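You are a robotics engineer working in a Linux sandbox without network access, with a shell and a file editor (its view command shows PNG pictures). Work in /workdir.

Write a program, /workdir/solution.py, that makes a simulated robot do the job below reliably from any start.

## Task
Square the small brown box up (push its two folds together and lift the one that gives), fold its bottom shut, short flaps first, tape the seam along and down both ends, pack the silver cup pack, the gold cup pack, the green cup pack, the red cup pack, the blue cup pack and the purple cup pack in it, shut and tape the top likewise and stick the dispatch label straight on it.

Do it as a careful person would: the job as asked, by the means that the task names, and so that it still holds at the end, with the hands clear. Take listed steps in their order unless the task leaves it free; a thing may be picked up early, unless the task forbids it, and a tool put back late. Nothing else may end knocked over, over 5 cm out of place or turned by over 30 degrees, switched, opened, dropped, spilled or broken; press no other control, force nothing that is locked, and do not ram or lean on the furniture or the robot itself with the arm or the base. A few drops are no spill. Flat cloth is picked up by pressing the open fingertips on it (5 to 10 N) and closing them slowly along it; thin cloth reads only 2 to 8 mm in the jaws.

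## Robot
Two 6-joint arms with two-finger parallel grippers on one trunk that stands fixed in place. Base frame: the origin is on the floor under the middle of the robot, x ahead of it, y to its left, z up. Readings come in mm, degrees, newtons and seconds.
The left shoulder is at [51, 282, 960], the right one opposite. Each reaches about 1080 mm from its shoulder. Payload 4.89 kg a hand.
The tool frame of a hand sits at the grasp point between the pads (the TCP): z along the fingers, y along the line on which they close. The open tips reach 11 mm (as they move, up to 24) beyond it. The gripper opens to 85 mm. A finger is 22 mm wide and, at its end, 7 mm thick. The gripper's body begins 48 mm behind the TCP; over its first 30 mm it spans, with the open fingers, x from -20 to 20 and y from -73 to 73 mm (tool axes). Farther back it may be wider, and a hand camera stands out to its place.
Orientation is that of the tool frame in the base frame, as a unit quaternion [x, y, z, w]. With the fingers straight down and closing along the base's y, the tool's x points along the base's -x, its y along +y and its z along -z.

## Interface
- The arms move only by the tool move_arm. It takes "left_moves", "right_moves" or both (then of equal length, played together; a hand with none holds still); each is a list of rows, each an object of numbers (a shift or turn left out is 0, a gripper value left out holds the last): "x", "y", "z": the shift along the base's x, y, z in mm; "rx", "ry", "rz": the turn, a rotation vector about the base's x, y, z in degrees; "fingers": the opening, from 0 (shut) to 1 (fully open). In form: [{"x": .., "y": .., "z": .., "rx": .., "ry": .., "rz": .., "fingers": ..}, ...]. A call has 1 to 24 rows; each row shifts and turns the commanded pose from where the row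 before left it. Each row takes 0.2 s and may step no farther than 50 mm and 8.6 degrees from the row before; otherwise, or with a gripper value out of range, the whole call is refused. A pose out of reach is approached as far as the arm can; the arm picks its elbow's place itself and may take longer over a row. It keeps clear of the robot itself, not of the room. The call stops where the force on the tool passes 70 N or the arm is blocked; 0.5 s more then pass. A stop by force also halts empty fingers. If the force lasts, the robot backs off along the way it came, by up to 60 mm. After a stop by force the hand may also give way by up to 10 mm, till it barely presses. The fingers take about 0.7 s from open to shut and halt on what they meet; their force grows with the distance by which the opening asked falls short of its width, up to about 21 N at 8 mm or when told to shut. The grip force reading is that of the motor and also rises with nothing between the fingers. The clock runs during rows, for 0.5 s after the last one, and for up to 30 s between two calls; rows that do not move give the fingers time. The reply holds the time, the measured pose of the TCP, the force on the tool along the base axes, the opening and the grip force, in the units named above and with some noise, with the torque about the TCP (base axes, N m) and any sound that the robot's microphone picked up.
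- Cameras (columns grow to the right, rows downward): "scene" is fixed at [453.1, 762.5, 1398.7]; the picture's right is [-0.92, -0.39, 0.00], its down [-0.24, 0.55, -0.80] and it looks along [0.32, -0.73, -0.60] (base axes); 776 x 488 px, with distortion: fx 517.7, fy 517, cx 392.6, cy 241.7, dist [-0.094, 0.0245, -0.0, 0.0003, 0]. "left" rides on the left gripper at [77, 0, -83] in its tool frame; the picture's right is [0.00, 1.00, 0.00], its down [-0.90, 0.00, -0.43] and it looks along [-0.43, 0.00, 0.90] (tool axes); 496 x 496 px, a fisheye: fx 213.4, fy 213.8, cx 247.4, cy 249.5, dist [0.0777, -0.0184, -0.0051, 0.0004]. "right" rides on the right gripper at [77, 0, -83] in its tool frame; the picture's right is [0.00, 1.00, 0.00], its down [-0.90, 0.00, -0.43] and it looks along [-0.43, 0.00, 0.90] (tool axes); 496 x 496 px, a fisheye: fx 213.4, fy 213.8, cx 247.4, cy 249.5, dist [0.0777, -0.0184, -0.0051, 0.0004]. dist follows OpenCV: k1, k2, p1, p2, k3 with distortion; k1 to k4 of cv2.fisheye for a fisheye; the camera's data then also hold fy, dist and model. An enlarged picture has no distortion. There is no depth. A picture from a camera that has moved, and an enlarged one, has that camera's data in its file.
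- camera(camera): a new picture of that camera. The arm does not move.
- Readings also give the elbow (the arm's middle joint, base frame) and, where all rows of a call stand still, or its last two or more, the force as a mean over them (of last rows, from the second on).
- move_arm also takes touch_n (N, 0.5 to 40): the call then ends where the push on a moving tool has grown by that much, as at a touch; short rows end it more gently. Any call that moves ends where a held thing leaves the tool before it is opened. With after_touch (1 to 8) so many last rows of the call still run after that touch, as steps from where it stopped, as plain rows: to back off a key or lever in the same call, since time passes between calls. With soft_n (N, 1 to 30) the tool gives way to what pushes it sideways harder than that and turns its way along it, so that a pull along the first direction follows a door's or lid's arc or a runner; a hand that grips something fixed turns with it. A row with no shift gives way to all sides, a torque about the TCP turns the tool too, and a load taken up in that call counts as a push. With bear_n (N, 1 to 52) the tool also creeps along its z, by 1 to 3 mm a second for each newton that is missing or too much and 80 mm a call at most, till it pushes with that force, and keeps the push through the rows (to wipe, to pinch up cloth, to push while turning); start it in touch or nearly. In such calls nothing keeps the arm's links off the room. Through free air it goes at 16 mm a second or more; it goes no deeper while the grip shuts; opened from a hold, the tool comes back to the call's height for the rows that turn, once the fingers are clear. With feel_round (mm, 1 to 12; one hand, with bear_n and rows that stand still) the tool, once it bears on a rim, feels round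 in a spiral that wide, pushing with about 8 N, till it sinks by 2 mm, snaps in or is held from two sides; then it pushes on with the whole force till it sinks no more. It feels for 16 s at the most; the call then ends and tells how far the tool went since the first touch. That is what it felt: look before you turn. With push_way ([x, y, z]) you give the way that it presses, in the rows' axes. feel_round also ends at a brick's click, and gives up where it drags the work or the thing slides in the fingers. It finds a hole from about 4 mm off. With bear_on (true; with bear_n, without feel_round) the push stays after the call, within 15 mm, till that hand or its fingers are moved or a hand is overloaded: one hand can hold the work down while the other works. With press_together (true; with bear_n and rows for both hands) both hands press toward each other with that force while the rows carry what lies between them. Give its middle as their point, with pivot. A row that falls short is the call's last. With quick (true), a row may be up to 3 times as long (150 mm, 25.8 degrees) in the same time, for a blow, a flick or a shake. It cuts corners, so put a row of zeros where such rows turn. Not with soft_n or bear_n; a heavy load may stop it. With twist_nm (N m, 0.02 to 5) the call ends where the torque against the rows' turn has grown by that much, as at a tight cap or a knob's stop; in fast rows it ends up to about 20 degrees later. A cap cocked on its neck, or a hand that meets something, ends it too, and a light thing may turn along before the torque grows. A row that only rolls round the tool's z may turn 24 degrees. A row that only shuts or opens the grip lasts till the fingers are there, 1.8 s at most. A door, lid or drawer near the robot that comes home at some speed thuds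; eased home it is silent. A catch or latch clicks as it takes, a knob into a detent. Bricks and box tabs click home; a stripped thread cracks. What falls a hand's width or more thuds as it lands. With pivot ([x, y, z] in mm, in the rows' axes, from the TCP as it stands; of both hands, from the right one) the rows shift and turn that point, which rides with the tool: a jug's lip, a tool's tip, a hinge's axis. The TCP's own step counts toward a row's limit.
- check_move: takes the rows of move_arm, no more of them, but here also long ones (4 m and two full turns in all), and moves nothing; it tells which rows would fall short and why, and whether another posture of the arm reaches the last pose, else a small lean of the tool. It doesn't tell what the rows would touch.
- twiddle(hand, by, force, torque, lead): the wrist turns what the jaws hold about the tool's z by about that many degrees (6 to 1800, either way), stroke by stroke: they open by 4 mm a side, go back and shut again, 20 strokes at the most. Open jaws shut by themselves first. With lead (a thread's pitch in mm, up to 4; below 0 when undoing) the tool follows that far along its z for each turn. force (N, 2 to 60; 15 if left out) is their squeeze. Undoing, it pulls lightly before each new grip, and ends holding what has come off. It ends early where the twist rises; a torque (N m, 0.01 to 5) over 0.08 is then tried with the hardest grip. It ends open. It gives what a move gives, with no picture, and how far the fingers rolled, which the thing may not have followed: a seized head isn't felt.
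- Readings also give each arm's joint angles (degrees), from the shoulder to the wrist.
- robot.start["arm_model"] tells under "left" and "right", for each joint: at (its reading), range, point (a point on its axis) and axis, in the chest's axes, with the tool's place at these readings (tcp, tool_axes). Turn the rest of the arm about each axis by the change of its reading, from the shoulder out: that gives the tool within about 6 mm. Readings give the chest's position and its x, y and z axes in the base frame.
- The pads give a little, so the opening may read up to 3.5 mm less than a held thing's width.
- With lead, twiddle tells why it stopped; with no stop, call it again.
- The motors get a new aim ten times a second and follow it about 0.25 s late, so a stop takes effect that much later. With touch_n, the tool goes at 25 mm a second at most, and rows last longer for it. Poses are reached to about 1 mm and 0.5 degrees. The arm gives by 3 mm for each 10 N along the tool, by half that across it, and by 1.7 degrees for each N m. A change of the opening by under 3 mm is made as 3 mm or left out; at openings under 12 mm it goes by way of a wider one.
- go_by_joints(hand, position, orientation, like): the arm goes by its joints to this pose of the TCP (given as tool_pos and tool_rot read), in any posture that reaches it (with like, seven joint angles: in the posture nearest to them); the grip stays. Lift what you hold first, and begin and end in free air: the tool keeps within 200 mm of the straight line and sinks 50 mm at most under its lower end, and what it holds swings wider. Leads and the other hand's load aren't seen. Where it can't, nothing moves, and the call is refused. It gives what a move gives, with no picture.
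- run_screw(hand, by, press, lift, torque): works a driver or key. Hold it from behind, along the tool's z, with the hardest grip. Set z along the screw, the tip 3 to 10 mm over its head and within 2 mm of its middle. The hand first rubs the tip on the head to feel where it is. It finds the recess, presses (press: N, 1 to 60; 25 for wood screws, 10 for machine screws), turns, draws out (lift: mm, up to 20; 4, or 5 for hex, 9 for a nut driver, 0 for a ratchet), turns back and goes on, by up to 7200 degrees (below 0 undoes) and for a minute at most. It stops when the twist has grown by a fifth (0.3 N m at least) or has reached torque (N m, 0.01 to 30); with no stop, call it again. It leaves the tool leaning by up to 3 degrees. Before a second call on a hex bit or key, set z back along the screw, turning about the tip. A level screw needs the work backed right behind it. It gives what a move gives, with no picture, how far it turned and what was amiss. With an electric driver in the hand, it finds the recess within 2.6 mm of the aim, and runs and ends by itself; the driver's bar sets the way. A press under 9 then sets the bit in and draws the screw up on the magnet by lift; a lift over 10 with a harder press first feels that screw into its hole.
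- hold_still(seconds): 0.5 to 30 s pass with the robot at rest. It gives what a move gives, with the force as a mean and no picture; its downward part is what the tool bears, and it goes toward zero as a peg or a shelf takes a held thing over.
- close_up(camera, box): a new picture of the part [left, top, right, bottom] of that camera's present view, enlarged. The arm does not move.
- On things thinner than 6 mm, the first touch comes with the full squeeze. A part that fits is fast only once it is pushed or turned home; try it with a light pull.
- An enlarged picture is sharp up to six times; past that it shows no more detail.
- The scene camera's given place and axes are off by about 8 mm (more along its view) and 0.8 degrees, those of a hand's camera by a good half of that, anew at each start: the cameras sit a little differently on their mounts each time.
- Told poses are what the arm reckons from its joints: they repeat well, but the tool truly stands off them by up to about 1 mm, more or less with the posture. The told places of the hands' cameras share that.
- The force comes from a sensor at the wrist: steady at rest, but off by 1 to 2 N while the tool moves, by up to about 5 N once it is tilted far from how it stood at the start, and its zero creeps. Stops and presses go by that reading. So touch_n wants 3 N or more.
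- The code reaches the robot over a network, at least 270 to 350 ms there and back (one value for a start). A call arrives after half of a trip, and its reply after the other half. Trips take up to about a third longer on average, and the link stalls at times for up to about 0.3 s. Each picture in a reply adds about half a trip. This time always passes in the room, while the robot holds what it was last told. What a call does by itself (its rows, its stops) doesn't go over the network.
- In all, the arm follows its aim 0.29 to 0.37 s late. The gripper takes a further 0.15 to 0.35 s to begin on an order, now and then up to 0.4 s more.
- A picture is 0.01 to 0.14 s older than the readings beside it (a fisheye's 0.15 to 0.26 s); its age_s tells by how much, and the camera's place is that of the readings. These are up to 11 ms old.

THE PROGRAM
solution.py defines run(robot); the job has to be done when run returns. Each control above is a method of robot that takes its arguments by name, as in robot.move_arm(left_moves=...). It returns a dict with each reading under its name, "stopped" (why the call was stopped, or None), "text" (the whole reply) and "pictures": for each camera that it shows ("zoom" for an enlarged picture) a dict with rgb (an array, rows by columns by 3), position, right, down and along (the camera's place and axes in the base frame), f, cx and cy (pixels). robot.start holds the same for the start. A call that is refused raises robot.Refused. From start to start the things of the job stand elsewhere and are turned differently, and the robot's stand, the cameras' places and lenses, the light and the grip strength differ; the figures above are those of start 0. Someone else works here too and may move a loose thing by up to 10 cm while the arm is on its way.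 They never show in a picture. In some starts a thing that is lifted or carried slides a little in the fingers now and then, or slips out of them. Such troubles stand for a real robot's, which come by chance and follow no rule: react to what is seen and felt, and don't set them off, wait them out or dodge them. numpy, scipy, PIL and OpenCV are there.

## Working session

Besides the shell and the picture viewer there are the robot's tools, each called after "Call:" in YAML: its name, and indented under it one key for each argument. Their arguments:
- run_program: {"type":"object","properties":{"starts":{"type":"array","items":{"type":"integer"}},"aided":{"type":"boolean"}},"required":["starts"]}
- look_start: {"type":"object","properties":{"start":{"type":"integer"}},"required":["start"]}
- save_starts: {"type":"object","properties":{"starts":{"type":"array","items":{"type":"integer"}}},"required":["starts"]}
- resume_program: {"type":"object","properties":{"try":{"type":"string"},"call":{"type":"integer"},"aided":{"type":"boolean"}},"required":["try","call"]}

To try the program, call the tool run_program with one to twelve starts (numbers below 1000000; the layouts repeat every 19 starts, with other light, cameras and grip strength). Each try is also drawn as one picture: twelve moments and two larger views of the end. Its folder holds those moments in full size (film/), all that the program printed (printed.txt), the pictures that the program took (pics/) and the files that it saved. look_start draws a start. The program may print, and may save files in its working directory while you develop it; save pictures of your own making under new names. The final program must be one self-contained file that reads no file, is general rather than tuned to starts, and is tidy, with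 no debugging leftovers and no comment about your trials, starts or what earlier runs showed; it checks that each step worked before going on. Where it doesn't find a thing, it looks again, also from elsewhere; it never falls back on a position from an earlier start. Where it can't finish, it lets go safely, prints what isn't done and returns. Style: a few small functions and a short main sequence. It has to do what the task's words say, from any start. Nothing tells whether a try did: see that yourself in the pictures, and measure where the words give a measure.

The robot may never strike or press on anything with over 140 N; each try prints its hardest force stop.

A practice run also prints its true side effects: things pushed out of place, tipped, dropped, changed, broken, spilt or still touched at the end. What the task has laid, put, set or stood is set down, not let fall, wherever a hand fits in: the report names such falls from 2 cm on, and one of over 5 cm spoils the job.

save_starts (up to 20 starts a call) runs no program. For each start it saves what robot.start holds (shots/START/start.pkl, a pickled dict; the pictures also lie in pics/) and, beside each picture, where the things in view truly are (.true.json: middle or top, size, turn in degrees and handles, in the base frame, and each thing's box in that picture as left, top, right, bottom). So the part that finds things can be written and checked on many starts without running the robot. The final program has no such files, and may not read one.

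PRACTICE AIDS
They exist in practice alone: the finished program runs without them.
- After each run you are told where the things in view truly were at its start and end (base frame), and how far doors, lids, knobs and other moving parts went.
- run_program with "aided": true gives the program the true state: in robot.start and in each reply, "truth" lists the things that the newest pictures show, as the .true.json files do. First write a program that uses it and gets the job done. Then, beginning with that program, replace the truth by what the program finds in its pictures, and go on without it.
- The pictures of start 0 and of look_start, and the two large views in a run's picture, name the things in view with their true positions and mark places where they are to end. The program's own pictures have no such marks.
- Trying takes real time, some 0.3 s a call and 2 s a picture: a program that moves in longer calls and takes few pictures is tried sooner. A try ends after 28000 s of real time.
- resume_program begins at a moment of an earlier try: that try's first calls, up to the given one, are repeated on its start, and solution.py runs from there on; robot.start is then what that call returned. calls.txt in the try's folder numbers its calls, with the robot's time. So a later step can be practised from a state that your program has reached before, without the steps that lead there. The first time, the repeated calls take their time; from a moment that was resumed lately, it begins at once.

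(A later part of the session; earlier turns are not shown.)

```bash
cd /workdir/dev; cat d_steps.py
```

```text
# ---------------------------------------------------------------- squaring the box

UPSIDE_DOWN, UPRIGHT = TABLE + FLAP + WALL + 1, TABLE + WALL + 2


def slide_route(flat, things):
    """The way for the flat box to where both hands reach its folds, clear of the other things."""
    def room(place):
        return min(25, place.gap(222, 143, things))

    def crowding(route):
        return sum((25 - room(a.toward(b, s))) ** 2 for a, b in zip(route, route[1:]) for s in np.linspace(0, 1, 8))

    goal = max((Place(715, y, TABLE, 90) for y in range(130, 291, 5)),
               key=lambda g: min(room(g), Place(*g.at(23), 90).gap(273, 35, things)) - abs(g.origin[1] - 200) / 50)
    return min(([flat, Place(*flat.at(aside), flat.yaw), goal] for aside in (0, 15, 30, -15)), key=crowding)


def on_flat_box(flat, height):
    poses = {}
    for side, u, camera in (("left", 120, 0), ("right", -120, 180)):
        point = flat.at(u, 0, height)
        poses[side] = tip_on(point, UP, reaching(side, point, flat.yaw + camera), 0.5)
    return poses


def slide_flat_box(arms, bench):
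    """Presses on the flat box with both hands and slides it till it lies well for squaring."""
    for _ in range(5):
        flat = find_flat_box(arms)
        truth(arms, "box")  # dev
        route = slide_route(flat, bench.things())
        if flat.near(route[-1], 10, 3):
            return flat
        arms.both(on_flat_box(flat, 170), on_flat_box(flat, 70))
        still = locate(arms.views(*HANDS), [FLAT_BOX], "brown", flat, (30, 30), 5, 0.35)
        if still and still.near(flat, 8, 2):
            log("   route", *[vec(*p.origin[:2], p.yaw) for p in route], round(route[-1].gap(222, 143, bench.things())))  # dev
            arms.both(on_flat_box(flat, 20))
            arms.both(on_flat_box(flat, 0), step=6)
            note(arms, "pressed")  # dev
            arms.both(*[on_flat_box(place, 0) for place in route[1:]], step=8, swing=2)
            arms.both(on_flat_box(route[-1], 60), step=20)
        arms.home(*HANDS)
    raise Trouble("the flat box does not slide")


def squaring_poses(flat, angle):
    """The left hand backs the left fold, the right one lifts the right fold till the short walls stand at the angle."""
    squeeze = np.interp(angle, [8, 32], [1, 0])
    drift = -110 * np.interp(angle, [30, 120], [0, 1])
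    lean = np.interp(angle, [45, 118], [0, 44])
    height = 2 + 22 * sin(lean)
    overhang = max(0, height - CARD) * np.tan(np.radians(max(0, angle - 90)))
    left = flat.at(220 - 9 * squeeze + CARD * sin(angle) + overhang + drift, 0, height)
    right = flat.at(-218 + 8 * squeeze + 180 * (1 - cos(angle)) - CARD * sin(angle) + 8 * min(0, cos(angle)) + drift,
                    0, max(2, 180 * sin(angle) - 4.3))
    return {"left": tip_at(left, flat.hand(0, 0, lean), 0.5, -11),
            "right": tip_at(right, flat.hand(180, 180, np.interp(angle, [70, 118], [0, 15])), 0.5, -11)}


def lift_fold(arms, flat):
    """Pushes the folds together and lifts the right one, well past square, so that the box stays open."""
    def beside(distance, height=2):
        return {h: tip_at(flat.at(s * distance, 0, height), flat.hand(90 - 90 * s), 0.5) for h, s in zip(HANDS, (1, -1))}

    arms.both(beside(237, 170), beside(237, 30))
    arms.both(beside(237), step=12)
    arms.both(beside(221.5), step=2)
    arms.rest()
    note(arms, "squeezed")  # dev
    arms.both(*[squaring_poses(flat, a) for a in (4, 6, 8, 12, 16, 20, 24, 28, 32)], step=4, swing=4)
    arms.both(*[squaring_poses(flat, a) for a in (*range(36, 91, 6), 97, 104, 111, 118)], step=8, swing=4)
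    arms.rest(4)
    note(arms, "over")  # dev
    arms.move(step=12, right=[tip_at(flat.at(-325.5 + 180 * (1 - cos(a)) - CARD * sin(a), 0, 180 * sin(a) - 4.3),
                                     flat.hand(180), 0.5, -11) for a in range(105, 44, -10)])
    arms.move(left=[shifted(arms.aim["left"], 20 * flat.u + 100 * UP)],
              right=[shifted(arms.aim["right"], -15 * flat.u + 70 * UP)])
    return Place(*flat.at(-17.5), flat.yaw)


def square_up(arms, bench):
    for _ in range(3):
        bench.box, bench.wall_angle = find_box(arms, lying_shape, lift_fold(arms, slide_flat_box(arms, bench)), 55)
        if bench.box and bench.wall_angle > 30:
            return
    raise Trouble("the box does not open")


def flap_grips(rim, R, wall_angle=90, out=0, opening=0.0):
    """Both hands on the short bottom flaps of a box that lies along y, and is then turned by R about its rim's middle."""
    across = vec(0, -cos(wall_angle), sin(wall_angle))
    grips = {}
    for side, sign, dip in (("left", 1, 28), ("right", -1, 12)):
        tool = axes(X * cos(dip) - across * sin(dip), -across)
        point = vec(-78, sign * (HALF_LONG + CARD / 2), 0) + 15 * across - out * tool[:, 2]
        grips[side] = rim + R @ point, R @ tool, opening
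    return grips


def tip_up(arms, lying, wall_angle, goal):
    """Takes the lying box by its short bottom flaps, works its corners square and stands it bottom up at the goal."""
    def on_table(angle, lift=0, **how):
        rim = vec(-47, -HALF_WIDE * cos(angle), CARD + HALF_WIDE * sin(angle) + lift)
        return flap_grips(lying.origin + R0 @ rim, R0, angle, **how)

    def tipped(pitch, angle=90, lift=10):
        rim = start + (goal.origin - start) * pitch / 90
        rim[2] = TABLE + 93.6 * cos(pitch) + 188 * sin(pitch) + lift
        yaw = np.interp(pitch, [0, 30, 90], [lying.yaw, 90, goal.yaw])
        return flap_grips(rim, turn(UP, yaw - 90) @ turn(Y, pitch), angle)

    R0 = turn(UP, lying.yaw - 90)
    start = lying.origin - 47 * R0[:, 0]
    before = on_table(wall_angle, out=70, opening=0.6)
    arms.both({h: (vec(*before[h][0][:2], 980), hand(180), 0.6) for h in HANDS}, before)
    arms.both(on_table(wall_angle, opening=0.6), step=15)
    arms.grip(0, *HANDS)
    note(arms, "flaps gripped")  # dev
    arms.both(*[on_table(a, 2) for a in np.linspace(wall_angle, 90, 4)[1:]], step=10)
    arms.both(*[tipped(p) for p in (0, 10, 20, 30)], step=20, swing=5)
    arms.both(*[tipped(30, a) for a in (105, 120, 135, 142)], step=10)
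    arms.rest(3)
    note(arms, "worked")  # dev
    arms.both(*[tipped(30, a) for a in (135, 120, 105, 90)], step=10)
    arms.both(*[tipped(p) for p in range(40, 91, 10)], step=20, swing=5)
    arms.both(tipped(90, lift=0.5), step=3)
    note(arms, "stood")  # dev
    arms.grip(0.5, *HANDS)
    arms.both({h: (arms.aim[h][0] + 55 * UP, goal.hand(90), 0.5) for h in HANDS})


def set_by_flaps(arms, box, goal, way):
    """Takes the open box by two upright flaps (the left hand's at the azimuth way), sets it at the goal and finds it."""
    def grips(share, lift, opening):
        at = box.toward(goal, share)
        out = heading(at.yaw + way) * ((HALF_LONG if way == 0 else HALF_WIDE) + CARD / 2)
        return {h: (at.at(z=75 + lift) + s * out, at.hand(way + 90), opening) for h, s in zip(HANDS, (1, -1))}

    arms.both(grips(0, 55, 0.6))
    arms.both(grips(0, 0, 0.6), step=15)
    arms.grip(0, *HANDS)
    note(arms, "regripped")  # dev
    arms.both(*[grips(s, 4, 0) for s in np.linspace(0, 1, 7)], step=12, swing=5)
    arms.both(grips(1, 0, 0), step=3)
    arms.grip(0.5, *HANDS)
    arms.both(grips(1, 50, 0.5))
    return find_standing_box(arms, goal, FLAP, "the box does not stand open where it was set")


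def stand_up(arms, bench):
    goal = bench.room_for_box(705, 160, UPSIDE_DOWN, 70, 30)
    tip_up(arms, bench.box, bench.wall_angle, goal)
    box = find_standing_box(arms, goal, FLAP, "the box does not stand")
    bench.box = set_by_flaps(arms, box, bench.room_for_box(705, 150, UPSIDE_DOWN, 36, 18), 0)


# ---------------------------------------------------------------- folding the flaps

def on_flap(box, way, angle, R, opening, along=0, off=-2, lever=None):
    """Fingertips on the flap of the wall at azimuth way, folded by the angle. The lever shortens as it folds."""
    out = heading(box.yaw + way)
    normal = out * cos(angle) + UP * sin(angle)
    hinge = box.at(0, along, -4) + out * HALF_LONG if way in (0, 180) else box.at(along) + out * HALF_WIDE
    lever = lever or np.interp(angle, [0, 60, 90, 160], [78, 56, 52, 45])
    return tip_on(hinge + lever * (UP * cos(angle) - out * sin(angle)) + normal * (CARD + off), normal, R, opening)


def short_flaps(box, angle, off=-2):
    return {"left": on_flap(box, 0, angle, box.hand(0, 180, np.interp(angle, [0, 60], [10, 3])), 0.4, off=off),
            "right": on_flap(box, 180, angle, box.hand(180, 180, np.interp(angle, [100, 150], [20, 5])), 0.4, off=off)}


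def long_flaps(box, angle, off=-2):
    return {"left": on_flap(box, 90, angle, box.hand(90, 90, 30), 0.4, -25, off),
            "right": on_flap(box, -90, angle, box.hand(-90, -145, 18), 0.3, -20, off)}


def crease_short_flaps(arms, box, seconds, sides=HANDS):
    """Folds them on, far into the box, so that they spring back to level."""
    arms.both(*[short_flaps(box, a) for a in (120, 135, 150, 160)], step=8, sides=sides)
    arms.rest(seconds)
    note(arms, "creased")  # dev
    arms.both(*[short_flaps(box, a) for a in (145, 130, 110, 90, 70)], step=15, sides=sides)
    arms.rise(95, *sides)


def fold_long_flaps(arms, box, *sides):
    """Tells whether they went down; a short flap that has sprung up stops them."""
    outside = long_flaps(box, 0, 20)
    arms.both({h: raised(outside[h], 50) for h in sides}, outside, sides=sides)
    if arms.both(*[long_flaps(box, a) for a in (0, 15, 30)], step=5, touch=15, sides=sides):
        arms.both(outside, step=10, sides=sides)
        arms.rise(60, *sides)
        return False
    arms.both(*[long_flaps(box, a) for a in (45, 60, 75, 90)], long_flaps(box, 90, -10), step=7, sides=sides)
    arms.rest(2)
    note(arms, "long flaps down")  # dev
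    return True


def hold_seam(arms, box):
    """Changes to one finger of the right hand on each long flap, and finds the box shut."""
    def over(height):
        return tip_at(box.at(30, 0, CARD + height), box.hand(-135, -135, 35), 1.0, 11)

    arms.both({h: raised(pose, 90) for h, pose in long_flaps(box, 90).items()}, step=15)
    arms.home("left")
    arms.move(right=[over(100), over(62)])
    arms.move(right=[over(6)], step=8)
    arms.move(right=[over(-10)], step=3)
    note(arms, "seam held")  # dev
    return find_standing_box(arms, box, CARD, "the flaps do not lie shut", ["left"])


def fold_bottom(arms, bench):
    for seconds in (5, 12):
        box = bench.box
        outside = short_flaps(box, 0, 15)
        arms.both({h: raised(outside[h], 55) for h in HANDS}, outside)
        arms.both(*[short_flaps(box, a) for a in range(0, 106, 15)], step=8)
        crease_short_flaps(arms, box, seconds)
        if fold_long_flaps(arms, box, *HANDS):
            bench.box = hold_seam(arms, box)
            return
        bench.box = find_standing_box(arms, box, FLAP, "the box has given way")
    raise Trouble("the short flaps do not stay down")


def fold_top(arms, bench):
    """The goods keep the near short flap from being creased, so the right hand holds it till a long flap covers it."""
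    def flaps(angle, off=-2):
        R = box.hand(180, 180, np.interp(angle, [0, 100], [20, 50]))
        near = on_flap(box, 180, angle, R, 0.0, np.interp(angle, [0, 90], [0, -40]), off,
                       np.interp(angle, [0, 60, 100], [78, 52, 34]))
        return {**short_flaps(box, angle, off), "right": near}

    box = set_by_flaps(arms, bench.box, Place(705, 150, UPRIGHT, 36), 90)
    outside = flaps(0, 15)
    arms.both({h: raised(outside[h], 55) for h in HANDS}, outside)
    arms.both(*[flaps(a) for a in range(0, 106, 15)], step=8)
    arms.move(right=[flaps(105, -8)["right"]], step=3)
    crease_short_flaps(arms, box, 5, ["left"])
    require(fold_long_flaps(arms, box, "left"), "a short flap is in the way of the long ones")
    arms.move(right=[withdrawn(arms.aim["right"], 40), withdrawn(arms.aim["right"], 130)], step=20)
    require(fold_long_flaps(arms, box, "right"), "a short flap is in the way of the long ones")
    bench.box = hold_seam(arms, box)


# ---------------------------------------------------------------- taping

ROLLER, ROLL_RIM = vec(237, -34, 0), vec(143, 78, -24)
GRASP = (vec(50, 0, 3), axes(vec(cos(60), 0, -sin(60)), -X))


def gun_hand(origin, G, held=GRASP, opening=0.0):
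    """The hand's pose for the gun with its handle's middle at origin and with axes G."""
    return origin + G @ held[0], G @ held[1], opening


def roller_at(box, held, u, z, slope, n=0):
    """The hand's pose for the gun upright over the seam, its handle rising by slope from the way it goes."""
    G = axes(box.n, -(box.u * cos(slope) + UP * sin(slope)))
    return gun_hand(box.at(u, n, z) - G @ ROLLER, G, held)


def gun_tipped(gun, held, angle, lift=0):
    """The hand's pose for the gun tipped up on the rim of its roll. Lifted level, it would swing down in the jaws."""
    G = turn(UP, np.interp(angle, [0, 72], [gun.yaw, 15])) @ turn(heading(-15), -angle)
    return gun_hand(gun.at(*ROLL_RIM[:2], max(0, 5 - 0.7 * angle) - 29 + lift) - G @ ROLL_RIM, G, held)


def slipped(slide, swing, aside=0, twist=0):
    return GRASP[0] + vec(slide, aside, 0), turn(Y, swing) @ turn(UP, twist) @ GRASP[1]


def handle_seat(arms):
    """How the left hand sits on the handle as its camera sees it (see slipped); NaN where it is far from the grasp."""
    def model(view, seat):
        held = slipped(*seat)
        return [view.local(position + (HANDLE - held[0]) @ held[1] @ R.T)]

    views, (position, R, _) = arms.views("left"), arms.pose("left")
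    seat, share = fit(views, model, (0, 0, 0, 0), (5, 5, 2, 2), "red", (60, 40, 30, 20, 12, 6, 3, 3))
    log("   seat", seat, round(share, 2), "grip", arms.reply["left_grip_force"], "true", true_seat(arms))  # dev
    return seat if share > 0.45 else seat * np.nan


def grasp_gun(arms):
    """Finds the gun, sees from close by that it still lies there, and grips its handle."""
    for _ in range(4):
        gun = find_gun(arms)
        grasp = gun_hand(gun.origin, gun.R, opening=1.0)
        arms.move(left=[raised(grasp, 110), raised(grasp, 70)])
        close = locate(arms.views("left"), [HANDLE, HUB], "red", gun, (30, 30), 10)
        truth(arms, "gun")  # dev
        if close and close.near(gun, 10, 4):
            grasp = gun_hand(close.origin, close.R, opening=1.0)
            arms.move(left=[raised(grasp, 25), grasp], step=12)
            arms.grip(0, "left")
            if abs(arms.width("left") - 22) < 4:
                return close
            arms.grip(1, "left")
        arms.rise(120, "left")
    raise Trouble("the tape gun is not to be gripped")


def feel(arms, free, guess, force, give):
    """Tells how far beyond the guess the left hand has to go to push with the force; give is in mm per newton."""
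    way = unit(guess[0] - free[0])
    arms.move(left=[free], step=6, swing=4)
    arms.rest()
    zero = arms.force("left")
    for farther in range(-3, 19, 3):
        arms.move(left=[shifted(guess, farther * way)], step=4)
        arms.rest()
        push = (zero - arms.force("left")) @ way
        log("   feel", round(farther, 1), round(push, 1))  # dev
        if push > 4:
            farther += give * (force - push)
            arms.move(left=[shifted(guess, farther * way)], step=4)
            return farther
    raise Trouble("the box is not where it was seen")


def roll_tape(arms, box, held, leg):
    """Rolls the tape up the near end from leg below its edge, along the seam and down the far end, and cuts it."""
    def at(*stop):
        return roller_at(box, held, *stop)

    def roll(*stops, step=6):
        arms.move(left=[at(*s) for s in stops], step=step, swing=4 if step < 20 else 5)
        note(arms, "roll %s" % (np.round(stops[-1], 1),), ["left"])  # dev

    arms.heard = []
    for force in (7.5, 10):
        near = feel(arms, at(-158, -leg, 110), at(-137, -leg, 110), force, 1.4)
        roll((near - 137, -4, 110), (near - 143, 10, 110), (near - 140, 18, 110), step=4)
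        if "rip" in arms.heard:
            break
        roll((-160, 18, 110))
    require("rip" in arms.heard, "the tape does not stick")
    top = 9 - feel(arms, at(-122, 21, 108), at(-122, 9, 108), 7.5, 0.7)
    roll((-100, top, 105))
    beside = tip_at(box.at(-10, -58, CARD), box.hand(-125, -125, 35), 0.0, 11)
    arms.move(right=[raised(arms.aim["right"], 35), raised(beside, 25)], step=12)
    arms.move(right=[raised(beside, -9)], step=4)
    roll((0, top, 80), (120, top, 42), step=12)
    roll((131, top, 38), (142, top, 36), (150, 2, 35), step=4)
    far = 135 - feel(arms, at(151, -14, 35), at(135, -14, 35), 7.5, 1.3)
    roll((far, -leg - 3, 35))
    handle_seat(arms)  # dev
    arms.heard = []
    for harder in (0, 2, 4):
        roll((far - harder, -leg - 3, 35), (far + 1 - harder, -leg - 3, 50), step=3)
        if arms.heard[-1:] == ["snap"]:
            break
    require(arms.heard[-1:] == ["snap"], "the tape is not cut")


def put_gun_back(arms, box, gun, held):
    """From anywhere on its way over the box. The table sets the gun level again if it has swung in the jaws."""
    now = arms.aim["left"]
    end = np.sign((now[0] - box.origin) @ box.u)
    arms.move(left=[shifted(now, 35 * end * box.u + 5 * UP)], step=12)
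    arms.move(left=[roller_at(box, held, 180 * end, 40, 90 - 20 * end)], step=15, swing=5)
    arms.move(left=[roller_at(box, held, 125 * end, 45, 92 - 8 * end, 100), roller_at(box, held, 0, 30, 90, 245),
                    gun_tipped(gun, held, 72, 70), gun_tipped(gun, held, 72, 12)], step=25, swing=5)
    arms.move(left=[gun_tipped(gun, held, angle) for angle in (72, 55, 38, 20, 7, 0)], step=5, swing=4)
    handle_seat(arms)  # dev
    arms.grip(1, "left")
    arms.move(left=[withdrawn(arms.aim["left"], 110)])


def tape_seam(arms, bench):
    """The right hand holds the flaps down meanwhile. A gun that shifts much in the jaws is laid down and taken anew."""
    box = bench.box
    leg = 52 if box.origin[2] == UPSIDE_DOWN else 57
    for _ in range(4):
        gun, held = grasp_gun(arms), GRASP
        seat = handle_seat(arms)
        arms.move(left=[gun_tipped(gun, held, angle) for angle in (7, 20, 38, 55, 72)], step=10, swing=4)
        handle_seat(arms)  # dev
        note(arms, "tipped", ["left"])  # dev
        way = ((-20, 40, 90, 230), (-100, 40, 100, 90), (-175, 35, 110), (-175, -leg, 110))
        arms.move(left=[gun_tipped(gun, held, 72, 70), *[roller_at(box, held, *stop) for stop in way]], step=25, swing=5)
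        slide, swing = (handle_seat(arms) - seat)[:2]
        sits_well = abs(slide) < 12 and abs(swing) < 6
        try:
            if sits_well:
                held = slipped(slide, swing)
                roll_tape(arms, box, held, leg)
        finally:
            put_gun_back(arms, box, gun, held)
        if sits_well:
            bench.box = find_standing_box(arms, box, CARD, "the tape does not hold the flaps")
            return
    raise Trouble("the tape gun slips in the jaws")


# ---------------------------------------------------------------- turning the box over

def quarter_turn(arms, box, goal, heights, offset):
    """Clamps the long walls between the hands and rolls the box away by a quarter turn.

    heights tell how far it reaches below the middle of its walls, before and after; the hands are offset from there."""
    def clamp(share, gap=-5, lift=0):
        roll, at = 90 * share, box.toward(goal, share)
        middle = vec(*at.origin[:2], TABLE + heights[0] * cos(roll) + heights[1] * sin(roll) + lift)
        R = at.R @ turn(Y, roll)
        poses = {}
        for side, out in zip(HANDS, (at.n, -at.n)):
            tool = axes(R @ vec(cos(28), 0, -sin(28)) * cos(28) - out * sin(28), out)
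            poses[side] = tip_on(middle + R @ offset + out * (HALF_WIDE + CARD + gap), out, tool, 0.5)
        return poses

    start = clamp(0, 25)
    arms.both({h: (vec(*start[h][0][:2], 1000), clamp(0.5)[h][1], 0.5) for h in HANDS}, start)
    arms.both(clamp(0), step=5)
    note(arms, "clamped")  # dev
    arms.both(clamp(0, lift=10), step=5)
    arms.both(*[clamp(s, lift=10) for s in np.linspace(0, 1, 10)[1:]], step=20, swing=5)
    note(arms, "rolled")  # dev
    arms.both(clamp(1, lift=-1), step=3)
    arms.both(clamp(1, 25, -1), step=8)


def turn_over(arms, bench):
    """From standing on its top flaps to standing on its taped bottom."""
    goal = bench.room_for_box(710, 130, UPRIGHT, 0, 32)
    on_end = Place(*bench.box.toward(goal, 0.5).origin, 0)
    quarter_turn(arms, bench.box, on_end, (WALL / 2 + FLAP + 1, HALF_LONG + CARD), vec(-10, 0, 20))
    truth(arms, "box", "scene")  # dev
    quarter_turn(arms, on_end, goal, (HALF_LONG + CARD, WALL / 2 + CARD), vec(-35, 0, 5))
    arms.both({h: (arms.aim[h][0] + 170 * UP, goal.hand(way, way, 28), 0.5) for h, way in zip(HANDS, (90, -90))})
    bench.box = find_standing_box(arms, goal, FLAP, "the box does not stand on its bottom")


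# ---------------------------------------------------------------- packing

# Places (u, n, azimuth of the camera) that leave the far third of the box free for its short flap.
SLOTS = ((-16, 0, 360), (12, 51, 270), (12, -51, 90), (-83, 0, 360), (-55, 51, 270), (-55, -51, 90))
CUP_GRIP = CUP_HIGH - 14
OVER_FLAPS = UPRIGHT + FLAP + CUP_HIGH + 5
BESIDE_BOX = (vec(710, -70, OVER_FLAPS), hand(215, 215, 10), 0.9)


def cup_grasp(foot, camera, lean, opening=0.9):
    return foot + CUP_GRIP * UP, hand(camera, camera, lean), opening


def free_way(bench, colour):
    """The hand's azimuth and lean that leave its fingers room among the other things, and its body room beside the box."""
    def room(way):
        foot = bench.cups[colour]
        at = Place(*foot, way[0])
        body = at.discs([(10, 52, 25), (10, -52, 25), (25, 0, 40), (100, 0, 25)])
        return min(15, at.gap(14, 55, bench.things(but=colour)), bench.box.gap(HALF_LONG + 8, HALF_WIDE + 8, body),
                   15 - 3 * overreach("right", raised(cup_grasp(foot, *way), 50))) - abs(way[0] - 205) / 50 - way[1] / 5

    return max(((camera, lean) for camera in range(95, 326, 10) for lean in (10, 20)), key=room)


def grasp_cup(arms, bench, colour, way):
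    """Goes down to the pack in stages, seeing that it is still there, and grips it. Tells whether it was."""
    for height in (110, 50):
        arms.move(right=[within_reach("right", raised(cup_grasp(bench.cups[colour], *way), height))])
        expected = bench.cups.pop(colour)
        bench.cups.update(locate_cups(arms.views("right"), [colour], expected, (110, 110)))
        truth(arms, colour)  # dev
        if colour not in bench.cups or np.linalg.norm(bench.cups[colour] - expected) > 10:
            arms.move(right=[within_reach("right", raised(arms.aim["right"], 160 - height))])
            return False
    arms.move(right=[cup_grasp((bench.cups.pop(colour) + expected) / 2, *way)], step=12)
    arms.grip((CUP_WIDE - 4) / 85, "right")
    arms.rest()
    note(arms, "cup, way %s" % (way,), ["right"])  # dev
    return True


def over_flaps(pose):
    return raised(pose, OVER_FLAPS - pose[0][2])


def cup_sag(arms):
    """How far the pack has slid down in the fingers; None where they are empty."""
    view, top = arms.views("right")[0], raised(arms.pose("right"), RIM_HIGH - CUP_GRIP)[0]
    score, sag = max((round_tops(view, level_grid(top - sag * UP, (33, 33), 1))[0][30:37, 30:37].max(), sag)
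                     for sag in range(0, 33, 4))
    log("   sag", sag, round(score, 2), "true", true_sag(arms))  # dev
    return sag if score > 0.55 else None


def stow_cup(arms, place):
    """Carries the gripped pack into the box and sets it down, seeing at each stage that it is still in the hand."""
    grasp, sag = arms.aim["right"], 0
    stages = (([raised(grasp, 30)], 12), ([raised(grasp, 85), over_flaps(grasp), BESIDE_BOX], 35),
              ([over_flaps(place), raised(place, 100)], 25))
    for way, step in stages:
        arms.move(right=[opened(within_reach("right", raised(pose, sag)), grasp[2]) for pose in way], step=step)
        sag = cup_sag(arms)
        if sag is None:
            arms.move(right=[within_reach("right", over_flaps(arms.aim["right"]))])
            return False
    arms.move(right=[opened(raised(place, sag + 22), grasp[2])], step=15)
    arms.move(right=[opened(raised(place, -3), grasp[2])], step=3, touch=4)
    note(arms, "set", ["right"])  # dev
    arms.grip(place[2], "right")
    arms.rest()
    arms.move(right=[raised(place, 85), within_reach("right", over_flaps(place))], step=25)
    return True


def cup_stands(arms, place):
    rim, _ = round_tops(arms.views("right")[0], level_grid(raised(place, RIM_HIGH - CUP_GRIP)[0], (40, 40), 1))
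    log("   rim", round(rim.max(), 2))  # dev
    return rim.max() > 0.75


def pack_cup(arms, bench, colour, slots):
    """Packs it into the first of the slots that the hand reaches, and gives that slot."""
    def place(u, n, camera):
        return cup_grasp(bench.box.at(u, n, TABLE + 6 - UPRIGHT), bench.box.yaw + camera, way[1], (CUP_WIDE + 7) / 85)

    for _ in range(5):
        if colour not in bench.cups:
            bench.cups.update(find_cups(arms, [colour]))
            require(colour in bench.cups, f"the {colour} cup pack is not to be seen")
            arms.move(right=[BESIDE_BOX])
        way = free_way(bench, colour)
        slot = min(slots, key=lambda s: overreach("right", over_flaps(place(*s))) > 15)
        packed = grasp_cup(arms, bench, colour, way) and stow_cup(arms, place(*slot))
        if packed: cup_stands(arms, place(*slot)); truth(arms, colour)  # dev
        arms.move(right=[BESIDE_BOX])
        if packed:
            return slot
    raise Trouble(f"the {colour} cup pack is not in the box")


def pack(arms, bench):
    arms.move(left=[GUN_LOOKS[0]], right=[BESIDE_BOX])
    slots = list(SLOTS)
    for colour in CUP_TINTS:
        slots.remove(pack_cup(arms, bench, colour, slots))
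    bench.box = find_standing_box(arms, bench.box, FLAP, "the packed box does not stand open")


# ---------------------------------------------------------------- labelling

def pinch(place, skew, u, z, pitch, opening=0.0):
    """The fingers one above the other, their tips at (u, z), pointing along u but for the skew, and down by the pitch."""
    R = turn(place.n, pitch) @ axes(heading(place.yaw + skew), heading(place.yaw + skew - 90))
    return tip_at(place.at(u - 8 * sin(skew), 0, z), R, opening)


def take_label(arms):
    """By the end that stands out from the feeder, aslant where the arm does not reach it straight. Gives the skew."""
    label = find_label(arms)
    truth(arms, "label")  # dev
    skew = next((s for s in (0, 10, 20) if np.linalg.norm(to_shoulder("right", pinch(label, s, -40, 4, 28))) < 805), 30)
    at = partial(pinch, label, skew)
    arms.move(right=[at(-120, 130, 35, 0.35), at(-80, 20, 28, 0.35)])
    arms.move(right=[at(-40, 2, 28, 0.35)], step=8)
    arms.grip(0, "right")
    note(arms, "label pinched %d" % skew, ["right"])  # dev
    arms.move(right=[at(-40, 12, 28), at(-45, 30, 28)], step=4)
    arms.move(right=[at(-100, 90, 28), at(-150, 160, 25)], step=15)
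    return skew


def lay_label(arms, spot, at):
    """Lowers the drooping label till its far end sticks, lets go of the near end and presses it on from end to end."""
    def dab(u, z):
        return tip_at(spot.at(u, 0, z), spot.hand(0), 0.6)

    def press(*us):
        for u in us:
            arms.move(left=[dab(u, 13), dab(u, -8)], step=6)
            note(arms, "dab", ["left"])  # dev
            arms.move(left=[dab(u, 13)], step=12)

    arms.move(right=[at(-25, 70, 20)], step=8)
    arms.move(right=[at(-27, 55, 20), at(-35, 39, 26), at(-39, 25, 32), at(-40, 18, 36)], step=3)
    arms.move(left=[shifted(dab(40, 115), 90 * spot.n), dab(40, 65), dab(40, 25)])
    press(40, 14)
    arms.move(right=[at(-36, 24, 36)], step=3)
    arms.grip(0.18, "right")
    arms.move(right=[at(-50, 27, 36, 0.18), at(-75, 33, 36, 0.18)], step=4)
    arms.move(right=[at(-150, 65, 30, 0.18)], step=20)
    press(-8, -28, -48)


def label_box(arms, bench):
    spot = Place(*bench.box.at(0, 40), bench.box.yaw)
    overlook = facing(spot.at(20, 130, 190), spot.origin, spot.yaw + 110)
    at = partial(pinch, spot, take_label(arms))
    arms.move(right=[at(-25, 105, 20)], left=[overlook], step=25, swing=5)
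    snap(arms, "label", "left", keys=["label"])  # dev
    lay_label(arms, spot, at)
    arms.home("right")
    arms.rise(100, "left")
    arms.move(left=[overlook])
    stuck = locate(arms.views("left"), [LABEL], "white", Place(*spot.at(z=5), spot.yaw), (40, 40), 20)
    truth(arms, "label")  # dev
    arms.home("left")
    require(stuck and stuck.near(spot, 25, 6), "the label is not straight on the box")
```

```bash
cd /workdir/dev; cat b_eyes.py c_find.py e_main.py
```

```text
# ---------------------------------------------------------------- seeing

CARD_TINT = vec(0.17, -0.38)


class View:
    """A hand camera's picture. Its tint is the logarithm of red and of blue over green."""

    def __init__(self, picture, side, mount, cast):
        self.picture, self.side, self.mount = picture, side, mount
        logs = np.log(cv2.GaussianBlur(np.asarray(picture["rgb"], np.float32), (0, 0), 0.7) + 8)
        self.light = logs.mean(2)
        self.tint = logs[..., ::2] - logs[..., 1:2] - cast.astype(np.float32)
        rows, columns = np.indices(self.light.shape)
        self.clear = (np.hypot(rows - picture["cy"], columns - picture["cx"]) < 240) & (rows < 385)

    def channel(self, colour):
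        """Above zero where the picture has that colour."""
        red, blue = self.tint[..., 0], self.tint[..., 1]
        if colour == "white":
            return (self.light - np.maximum(cv2.dilate(self.light, np.ones((31, 31))), 4.7) + 0.3) / 2
        return {"brown": red - blue - 0.38, "red": red + blue / 2 - 0.35}[colour]

    def local(self, points, mount=None):
        """From the base frame to the camera's, with the error of its mount (shift, turn) taken out."""
        mount = self.mount if mount is None else mount
        told = np.array([self.picture[k] for k in ("right", "down", "along")])
        return ((points - self.picture["position"]) @ told.T - mount[:3]) @ Rotation.from_rotvec(mount[3:], degrees=True).as_matrix()

    def pixels(self, local):
        p, off = self.picture, np.hypot(local[..., 0], local[..., 1]) + 1e-9
        angle = np.arctan2(off, local[..., 2])
        scale = angle * np.polyval([*p["dist"][::-1], 1], angle ** 2) / off
        return local[..., :2] * scale[..., None] * vec(p["f"], p["fy"]) + vec(p["cx"], p["cy"])

    def sample(self, image, pixels):
        """The image at these pixels; NaN where the camera does not see."""
        image = np.where(self.clear.reshape(*self.clear.shape, *[1] * (image.ndim - 2)), image, np.nan)
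        return cv2.remap(image.astype(np.float32), pixels.astype(np.float32), None, cv2.INTER_LINEAR, borderValue=[np.nan] * 4)

    def outline(self, corners):
        """Points round the outline of a convex solid, as blends of its corners, with the outward ways in the picture."""
        flat = corners @ axes(corners.mean(0), X)
        ring = cv2.convexHull((flat[:, :2] / flat[:, 2:]).astype(np.float32), returnPoints=False)[:, 0]
        ends, blends, onward = np.eye(len(corners)), [], []
        for a, b in zip(ring, np.roll(ring, -1)):
            count = max(1, int(np.linalg.norm(self.pixels(corners[a]) - self.pixels(corners[b])) / 4))
            blends += [ends[a] + (ends[b] - ends[a]) * (i + 0.5) / count for i in range(count)]
            onward += [unit(corners[b] - corners[a])] * count
        points = np.array(blends) @ corners
        along = unit(self.pixels(points + onward) - self.pixels(points))
        return np.array(blends), np.column_stack([along[:, 1], -along[:, 0]])

    def border(self, corners, colour, reach):
        """Where the colour ends within reach (pixels) of the outline, and how much of the outline is in view."""
        blends, outward = self.outline(corners)
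        start, offsets = self.pixels(blends @ corners), np.arange(-reach - 3, reach + 3.1, 0.5)
        lines = self.sample(self.channel(colour), start[:, None] + offsets[:, None] * outward[:, None])
        inside = np.clip(0.5 + 8 * lines, 0, 1)
        fall = np.nan_to_num((lines[:, 4:-8] - lines[:, 8:-4]) * inside[:, :-12] * (1 - inside[:, 12:]))
        fall = np.maximum(fall, 0) * (1 - 0.5 * (offsets[6:-6] / reach) ** 2)
        peak = np.maximum(fall - 0.7 * fall.max(1, keepdims=True), 1e-9)
        peak *= abs(offsets[6:-6] - offsets[6:-6][fall.argmax(1), None]) < 2
        offset, found = peak @ offsets[6:-6] / peak.sum(1), fall.max(1) > 0.04
        seen = np.isfinite(lines[:, len(offsets) // 2]).sum()
        return blends[found], (start + offset[:, None] * outward)[found], outward[found], seen


def fit(views, model, start, spread, colour, reaches=(30, 20, 12, 6, 3, 3)):
    """Varies the values till the solids of model(view, values) fill the colour's patch in all views.

    Gives the values and the share of the outline that lies on the patch's border."""
    start, spread, values = vec(*start), vec(*spread), vec(*start)
    for reach in reaches:
        borders = [[v.border(solid, colour, reach) for solid in model(v, values)] for v in views]

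        def misses(trial):
            return np.concatenate([((v.pixels(blends @ solid) - pixels) * outward).sum(1)
                                   for v, found in zip(views, borders)
                                   for solid, (blends, pixels, outward, _) in zip(model(v, trial), found)])

        def costs(trial):
            miss = misses(trial) / (reach / 4)
            return np.r_[np.sign(miss) * np.sqrt(np.log1p(miss ** 2)) / 2, (trial - start) / spread]

        values = least_squares(costs, values, x_scale=spread, max_nfev=15).x
    seen = sum(border[3] for found in borders for border in found)
    return values, (abs(misses(values)) < 2).sum() / max(seen, 30)


def level_grid(middle, half, step):
    """Points on the level plane through the middle: x grows with the column, y with the row."""
    xs, ys = np.meshgrid(*[np.arange(-h, h + 1, step) for h in half])
    return middle + np.dstack([xs, ys, 0 * xs])


def placed(solid, x, y, z, yaw):
    return solid @ turn(UP, yaw).T + vec(x, y, z)


def search(view, solids, colour, middle, half, yaws, step=4):
    """The (x, y, yaw) near the middle at which the solids, seen from above, best match a patch of the colour."""
    size = int(np.abs(np.vstack(solids)[:, :2]).max() * 1.25 / step) + 6
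    grid = level_grid(middle + np.vstack(solids)[:, 2].max() * UP, np.add(half, size * step), step)
    patch = view.sample(view.channel(colour), view.pixels(view.local(grid)))
    patch, best = np.nan_to_num(np.clip(8 * patch, -1, 1)), []
    for yaw in yaws:
        shape = np.zeros((2 * size + 1, 2 * size + 1), np.float32)
        for solid in solids:
            cv2.fillConvexPoly(shape, cv2.convexHull(np.int32(placed(solid, 0, 0, 0, yaw)[:, :2] / step + size + 0.5)), 1)
        band = cv2.dilate(shape, np.ones((9, 9))) - shape
        match = cv2.matchTemplate(patch, shape / shape.sum() - band / band.sum(), cv2.TM_CCORR)
        row, column = np.unravel_index(match.argmax(), match.shape)
        best.append((match.max(), *grid[row + size, column + size, :2], yaw))
    return max(best)[1:]


def locate(views, solids, colour, guess, half, swing, least=0.6):
    """The place of a thing that lies within half (x, y) and swing (yaw) of the guess, or None."""
    z = guess.origin[2]
    rough = search(views[0], solids, colour, guess.origin, half, guess.yaw + np.arange(-swing, swing + 1, 5))
    (x, y, yaw), share = fit(views, lambda v, q: [v.local(placed(s, q[0], q[1], z, q[2])) for s in solids],
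                             rough, (50, 50, 20), colour, (12, 6, 3, 3))
    log("   locate", colour, vec(x, y, yaw), round(share, 2))  # dev
    return Place(x, y, z, yaw) if share > least else None


def block(us, ns, zs):
    return np.array([(u, n, z) for u in us for n in ns for z in zs], float)


def rounded_block(low, high, radius):
    insets = [(0, 1, 1), (1, 0, 1), (1, 1, 0), (0.3, 0.3, 1), (0.3, 1, 0.3), (1, 0.3, 0.3)]
    return np.vstack([block(*zip(low + radius * vec(*inset), high - radius * vec(*inset))) for inset in insets])


FLAT_BOX = np.vstack([block([-218], [-141.5, 141.5], [0, 14]), block([218], [-141.5, 141.5], [0, 4])])
HANDLE = rounded_block(vec(-59, -10.7, -18), vec(72.5, 10.7, 15), 5)
HUB = np.array([vec(130.3, 26.8, 23) + 36.7 * heading(a) for a in range(0, 360, 15)])
LABEL = block([-59.5, 59.5], [-46.5, 46.5], [-2])


def lying_shape(wall_angle):
    bottom = block([-HALF_LONG - 2, HALF_LONG + 2], [-141, 141], [0])
    return np.vstack([bottom, bottom + vec(-180 * cos(wall_angle), 0, 180 * sin(wall_angle) + 2 * CARD)])


def standing_shape(height):
    return block([-HALF_LONG - 2, HALF_LONG + 2], [-HALF_WIDE - CARD, HALF_WIDE + CARD], [0, height])


def locate_box(views, shape, guess, size):
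    """The place of the box with this shape near the guess, and the size that fits it, or (None, None)."""
    for shift in (0, 0), (70, 0), (-70, 0), (0, 70), (0, -70):
        start = (*(guess.origin[:2] + shift), guess.yaw, size)
        (x, y, yaw, seen), share = fit(views, lambda v, q: [v.local(placed(shape(q[3]), q[0], q[1], TABLE, q[2]))],
                                       start, (50, 50, 20, 30), "brown")
        log("   box", shape.__name__, vec(x, y, yaw, seen), round(share, 2))  # dev
        if share > 0.5:
            return Place(x, y, guess.origin[2], yaw), seen
    return None, None


CUP_TINTS = {"silver": (-0.09, -0.12), "gold": (0.07, -0.44), "green": (-0.33, -0.37),
             "red": (0.36, -0.16), "blue": (-0.21, 0.15), "purple": (0.10, 0.19)}
RIM_HIGH, RIM_RADIUS = 63, 25


def round_tops(view, grid):
    """For each point of a 1 mm grid, how much of a cup pack's rim shows round it, and the tint within."""
    top = view.sample(np.dstack([3 * view.tint, view.light]), view.pixels(view.local(grid)))
    slopes = [np.nan_to_num(cv2.Sobel(cv2.GaussianBlur(top, (0, 0), 1), -1, *way) / 8) for way in ((1, 0), (0, 1))]
    rim = np.zeros(grid.shape[:2], np.float32)
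    for c, s, _ in map(heading, range(0, 360, 10)):
        across, along = (np.linalg.norm(a * slopes[0] + b * slopes[1], axis=2) for a, b in ((c, s), (-s, c)))
        inward = np.array([[1, 0, -RIM_RADIUS * c], [0, 1, -RIM_RADIUS * s]])
        rim += cv2.warpAffine(np.tanh((across - along) / 0.05), inward, grid.shape[1::-1]) / 36
    within = cv2.circle(np.zeros((45, 45), np.float32), (22, 22), 22, 1, -1)
    return rim, cv2.filter2D(np.nan_to_num(top[..., :2] / 3), -1, within / within.sum())


def locate_cups(views, colours, middle, half):
    """The feet of those upright cup packs that stand on the middle's level, within half (x, y) of it."""
    grid = level_grid(middle + RIM_HIGH * UP, np.add(half, 30), 1)
    tops, feet = [round_tops(view, grid) for view in views], {}
    for colour in colours:
        likely = np.max([rim - 3 * np.linalg.norm(tint - CUP_TINTS[colour], axis=2) for rim, tint in tops], 0)
        log("   cup", colour, grid[np.unravel_index(likely.argmax(), likely.shape)], round(likely.max(), 2))  # dev
        if likely.max() > 0.45:
            feet[colour] = grid[np.unravel_index(likely.argmax(), likely.shape)] - RIM_HIGH * UP
    return feet


# ---------------------------------------------------------------- finding the things

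FLAT_AREA, GUN_AREA, LABEL_AREA = Place(750, 200, TABLE, 90), Place(720, 590, TABLE + 29, -10), Place(1000, -120, TABLE + 75, 0)
CUP_AREA = vec(790, -150, TABLE)
GUN_LOOKS = [facing(vec(*at), vec(790, 570, TABLE), camera)
             for *at, camera in ((690, 560, 1040, 180), (650, 660, 1080, 200), (720, 460, 1080, 150))]
LABEL_LOOKS = [facing(vec(*at), LABEL_AREA.origin, camera)
               for *at, camera in ((830, -140, 1000, 180), (780, -220, 1040, 220), (780, -60, 1040, 160))]
CUP_LOOKS = [facing(vec(*at), vec(x, -150, TABLE), camera)
             for *at, x, camera in ((700, -160, 1030, 760, 200), (820, -170, 1020, 900, 180), (740, -200, 1030, 790, 270))]
FLAT_LOOKS = {side: [facing(vec(*at), FLAT_AREA.origin, camera) for *at, camera in looks] for side, looks in (
    ("left", ((740, 300, 1030, 90), (680, 260, 1030, 180), (760, 220, 1030, 270))),
    ("right", ((660, -20, 1020, 120), (620, 20, 1020, 210), (640, 80, 1020, 300))))}


def look_from(arms, side, poses):
    for pose in poses:
        arms.move(**{side: [pose]})
        yield arms.views(side)[0]


def calibrate(arms):
    """Sees the flat box from all round with each hand, and so learns how the cameras sit and how they tint."""
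    for _ in range(3):
        arms.home(*HANDS)
        views = list(look_from(arms, "right", FLAT_LOOKS["right"]))
        arms.home("right")
        views += look_from(arms, "left", FLAT_LOOKS["left"])
        arms.home("left")
        rough = search(views[4], [FLAT_BOX], "brown", FLAT_AREA.origin, (170, 220), range(50, 131, 5))
        found, share = fit(views, lambda v, q: [v.local(placed(FLAT_BOX, q[0], q[1], TABLE, q[2]),
                                                        q[3:9] if v.side == "left" else q[9:])],
                           (*rough, *[0] * 12), (100, 100, 30) + (4, 4, 4, 0.4, 0.4, 0.4) * 2, "brown")
        log("   calibrated", found, round(share, 2))  # dev
        if share > 0.75:
            break
    require(share > 0.75, "the flat box is not to be seen")
    card = level_grid(vec(*found[:2], TABLE + 8), (110, 110), 10)
    for side, mount, own in (("left", found[3:9], views[3:]), ("right", found[9:], views[:3])):
        arms.mount[side] = mount
        arms.cast[side] = np.nanmedian([v.sample(v.tint, v.pixels(v.local(card))) for v in own], (0, 1, 2)) - CARD_TINT


def find_thing(arms, side, looks, name, *how):
    for view in look_from(arms, side, looks):
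        place = locate([view], *how)
        if place:
            return place
    raise Trouble(f"the {name} is not to be seen")


def find_flat_box(arms):
    return find_thing(arms, "left", [FLAT_LOOKS["left"][1], HOME["left"]], "flat box",
                      [FLAT_BOX], "brown", FLAT_AREA, (170, 220), 40)


def find_gun(arms):
    return find_thing(arms, "left", GUN_LOOKS, "tape gun", [HANDLE, HUB], "red", GUN_AREA, (200, 220), 60)


def find_label(arms):
    return find_thing(arms, "right", LABEL_LOOKS, "label", [LABEL], "white", LABEL_AREA, (130, 170), 50)


def find_cups(arms, colours):
    cups = {}
    for height in (0, 50):
        views = list(look_from(arms, "right", [raised(pose, height) for pose in CUP_LOOKS]))
        cups = {**locate_cups(views, colours, CUP_AREA, (260, 220)), **cups}
        if len(cups) == len(colours):
            break
    return cups


def find_box(arms, shape, guess, size, sides=HANDS):
    """Looks from the hands' waiting places and, failing that, from farther off."""
    for back in (0, 70):
        arms.home(*sides, back=back)
        box, seen = locate_box(arms.views(*sides), shape, guess, size)
        truth(arms, "box")  # dev
        if box:
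            break
    return box, seen


def find_standing_box(arms, guess, top, trouble, sides=HANDS):
    """The box, which has to reach up to top above its flaps' hinges."""
    height = guess.origin[2] - TABLE + top
    box, seen = find_box(arms, standing_shape, guess, height, sides)
    require(box and abs(seen - height) < 12, trouble)
    return box


class Bench:
    """Where the things are."""

    def __init__(self, arms):
        calibrate(arms)
        self.gun, self.label, self.cups = find_gun(arms), find_label(arms), find_cups(arms, CUP_TINTS)
        self.box = self.wall_angle = None
        arms.home("right")

    def things(self, but=None):
        """Discs that cover the tape gun, the label's feeder and the cup packs."""
        gun = [(u, 0, 18) for u in (-45, -15, 15, 45)] + [(80, 10, 30), (129, 25, 58), (190, -15, 30), (235, -32, 18)]
        feeder = [(u, n, 38) for u in (-3, 57) for n in (-30, 30)]
        cups = [(*foot[:2], CUP_WIDE / 2) for colour, foot in self.cups.items() if colour != but]
        return np.vstack([self.gun.discs(gun), self.label.discs(feeder), *cups])

    def room_for_box(self, x, y, z, yaw, margin):
        """That place, or as far to the left of it as the cup packs make it necessary."""
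        places = [Place(x, y + shift, z, yaw) for shift in range(0, 61, 5)]
        return max(places, key=lambda place: min(margin, place.gap(HALF_LONG + CARD, HALF_WIDE + CARD, self.things())))


# ---------------------------------------------------------------- the job

STEPS = (("square the box up", square_up), ("stand it bottom up", stand_up), ("fold the bottom shut", fold_bottom),
         ("tape the bottom", tape_seam), ("turn the box over", turn_over), ("pack the cup packs", pack),
         ("fold the top shut", fold_top), ("tape the top", tape_seam), ("stick the label on", label_box))


def let_go(arms):
    """Opens the hands and takes them away from the work."""
    with suppress(Trouble, arms.robot.Refused):
        arms.aim = {h: arms.pose(h) for h in HANDS}
        arms.grip(0.7, *HANDS)
        arms.home(*HANDS)


def run(robot):
    arms, todo = Arms(robot), list(STEPS)
    arms.robot = Tap(robot)  # dev
    try:
        bench = resumed(arms, todo) or Bench(arms)  # dev: bench = Bench(arms)
        while todo:
            begin(arms, bench, todo)  # dev
            todo[0][1](arms, bench)
            todo.pop(0)
    except (Trouble, robot.Refused) as trouble:
        log("TROUBLE", trouble); truth(arms, "box", "scene")  # dev
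        let_go(arms)
        print(f"Stopped, because {trouble}. Not done: {', '.join(name for name, _ in todo)}.")
```

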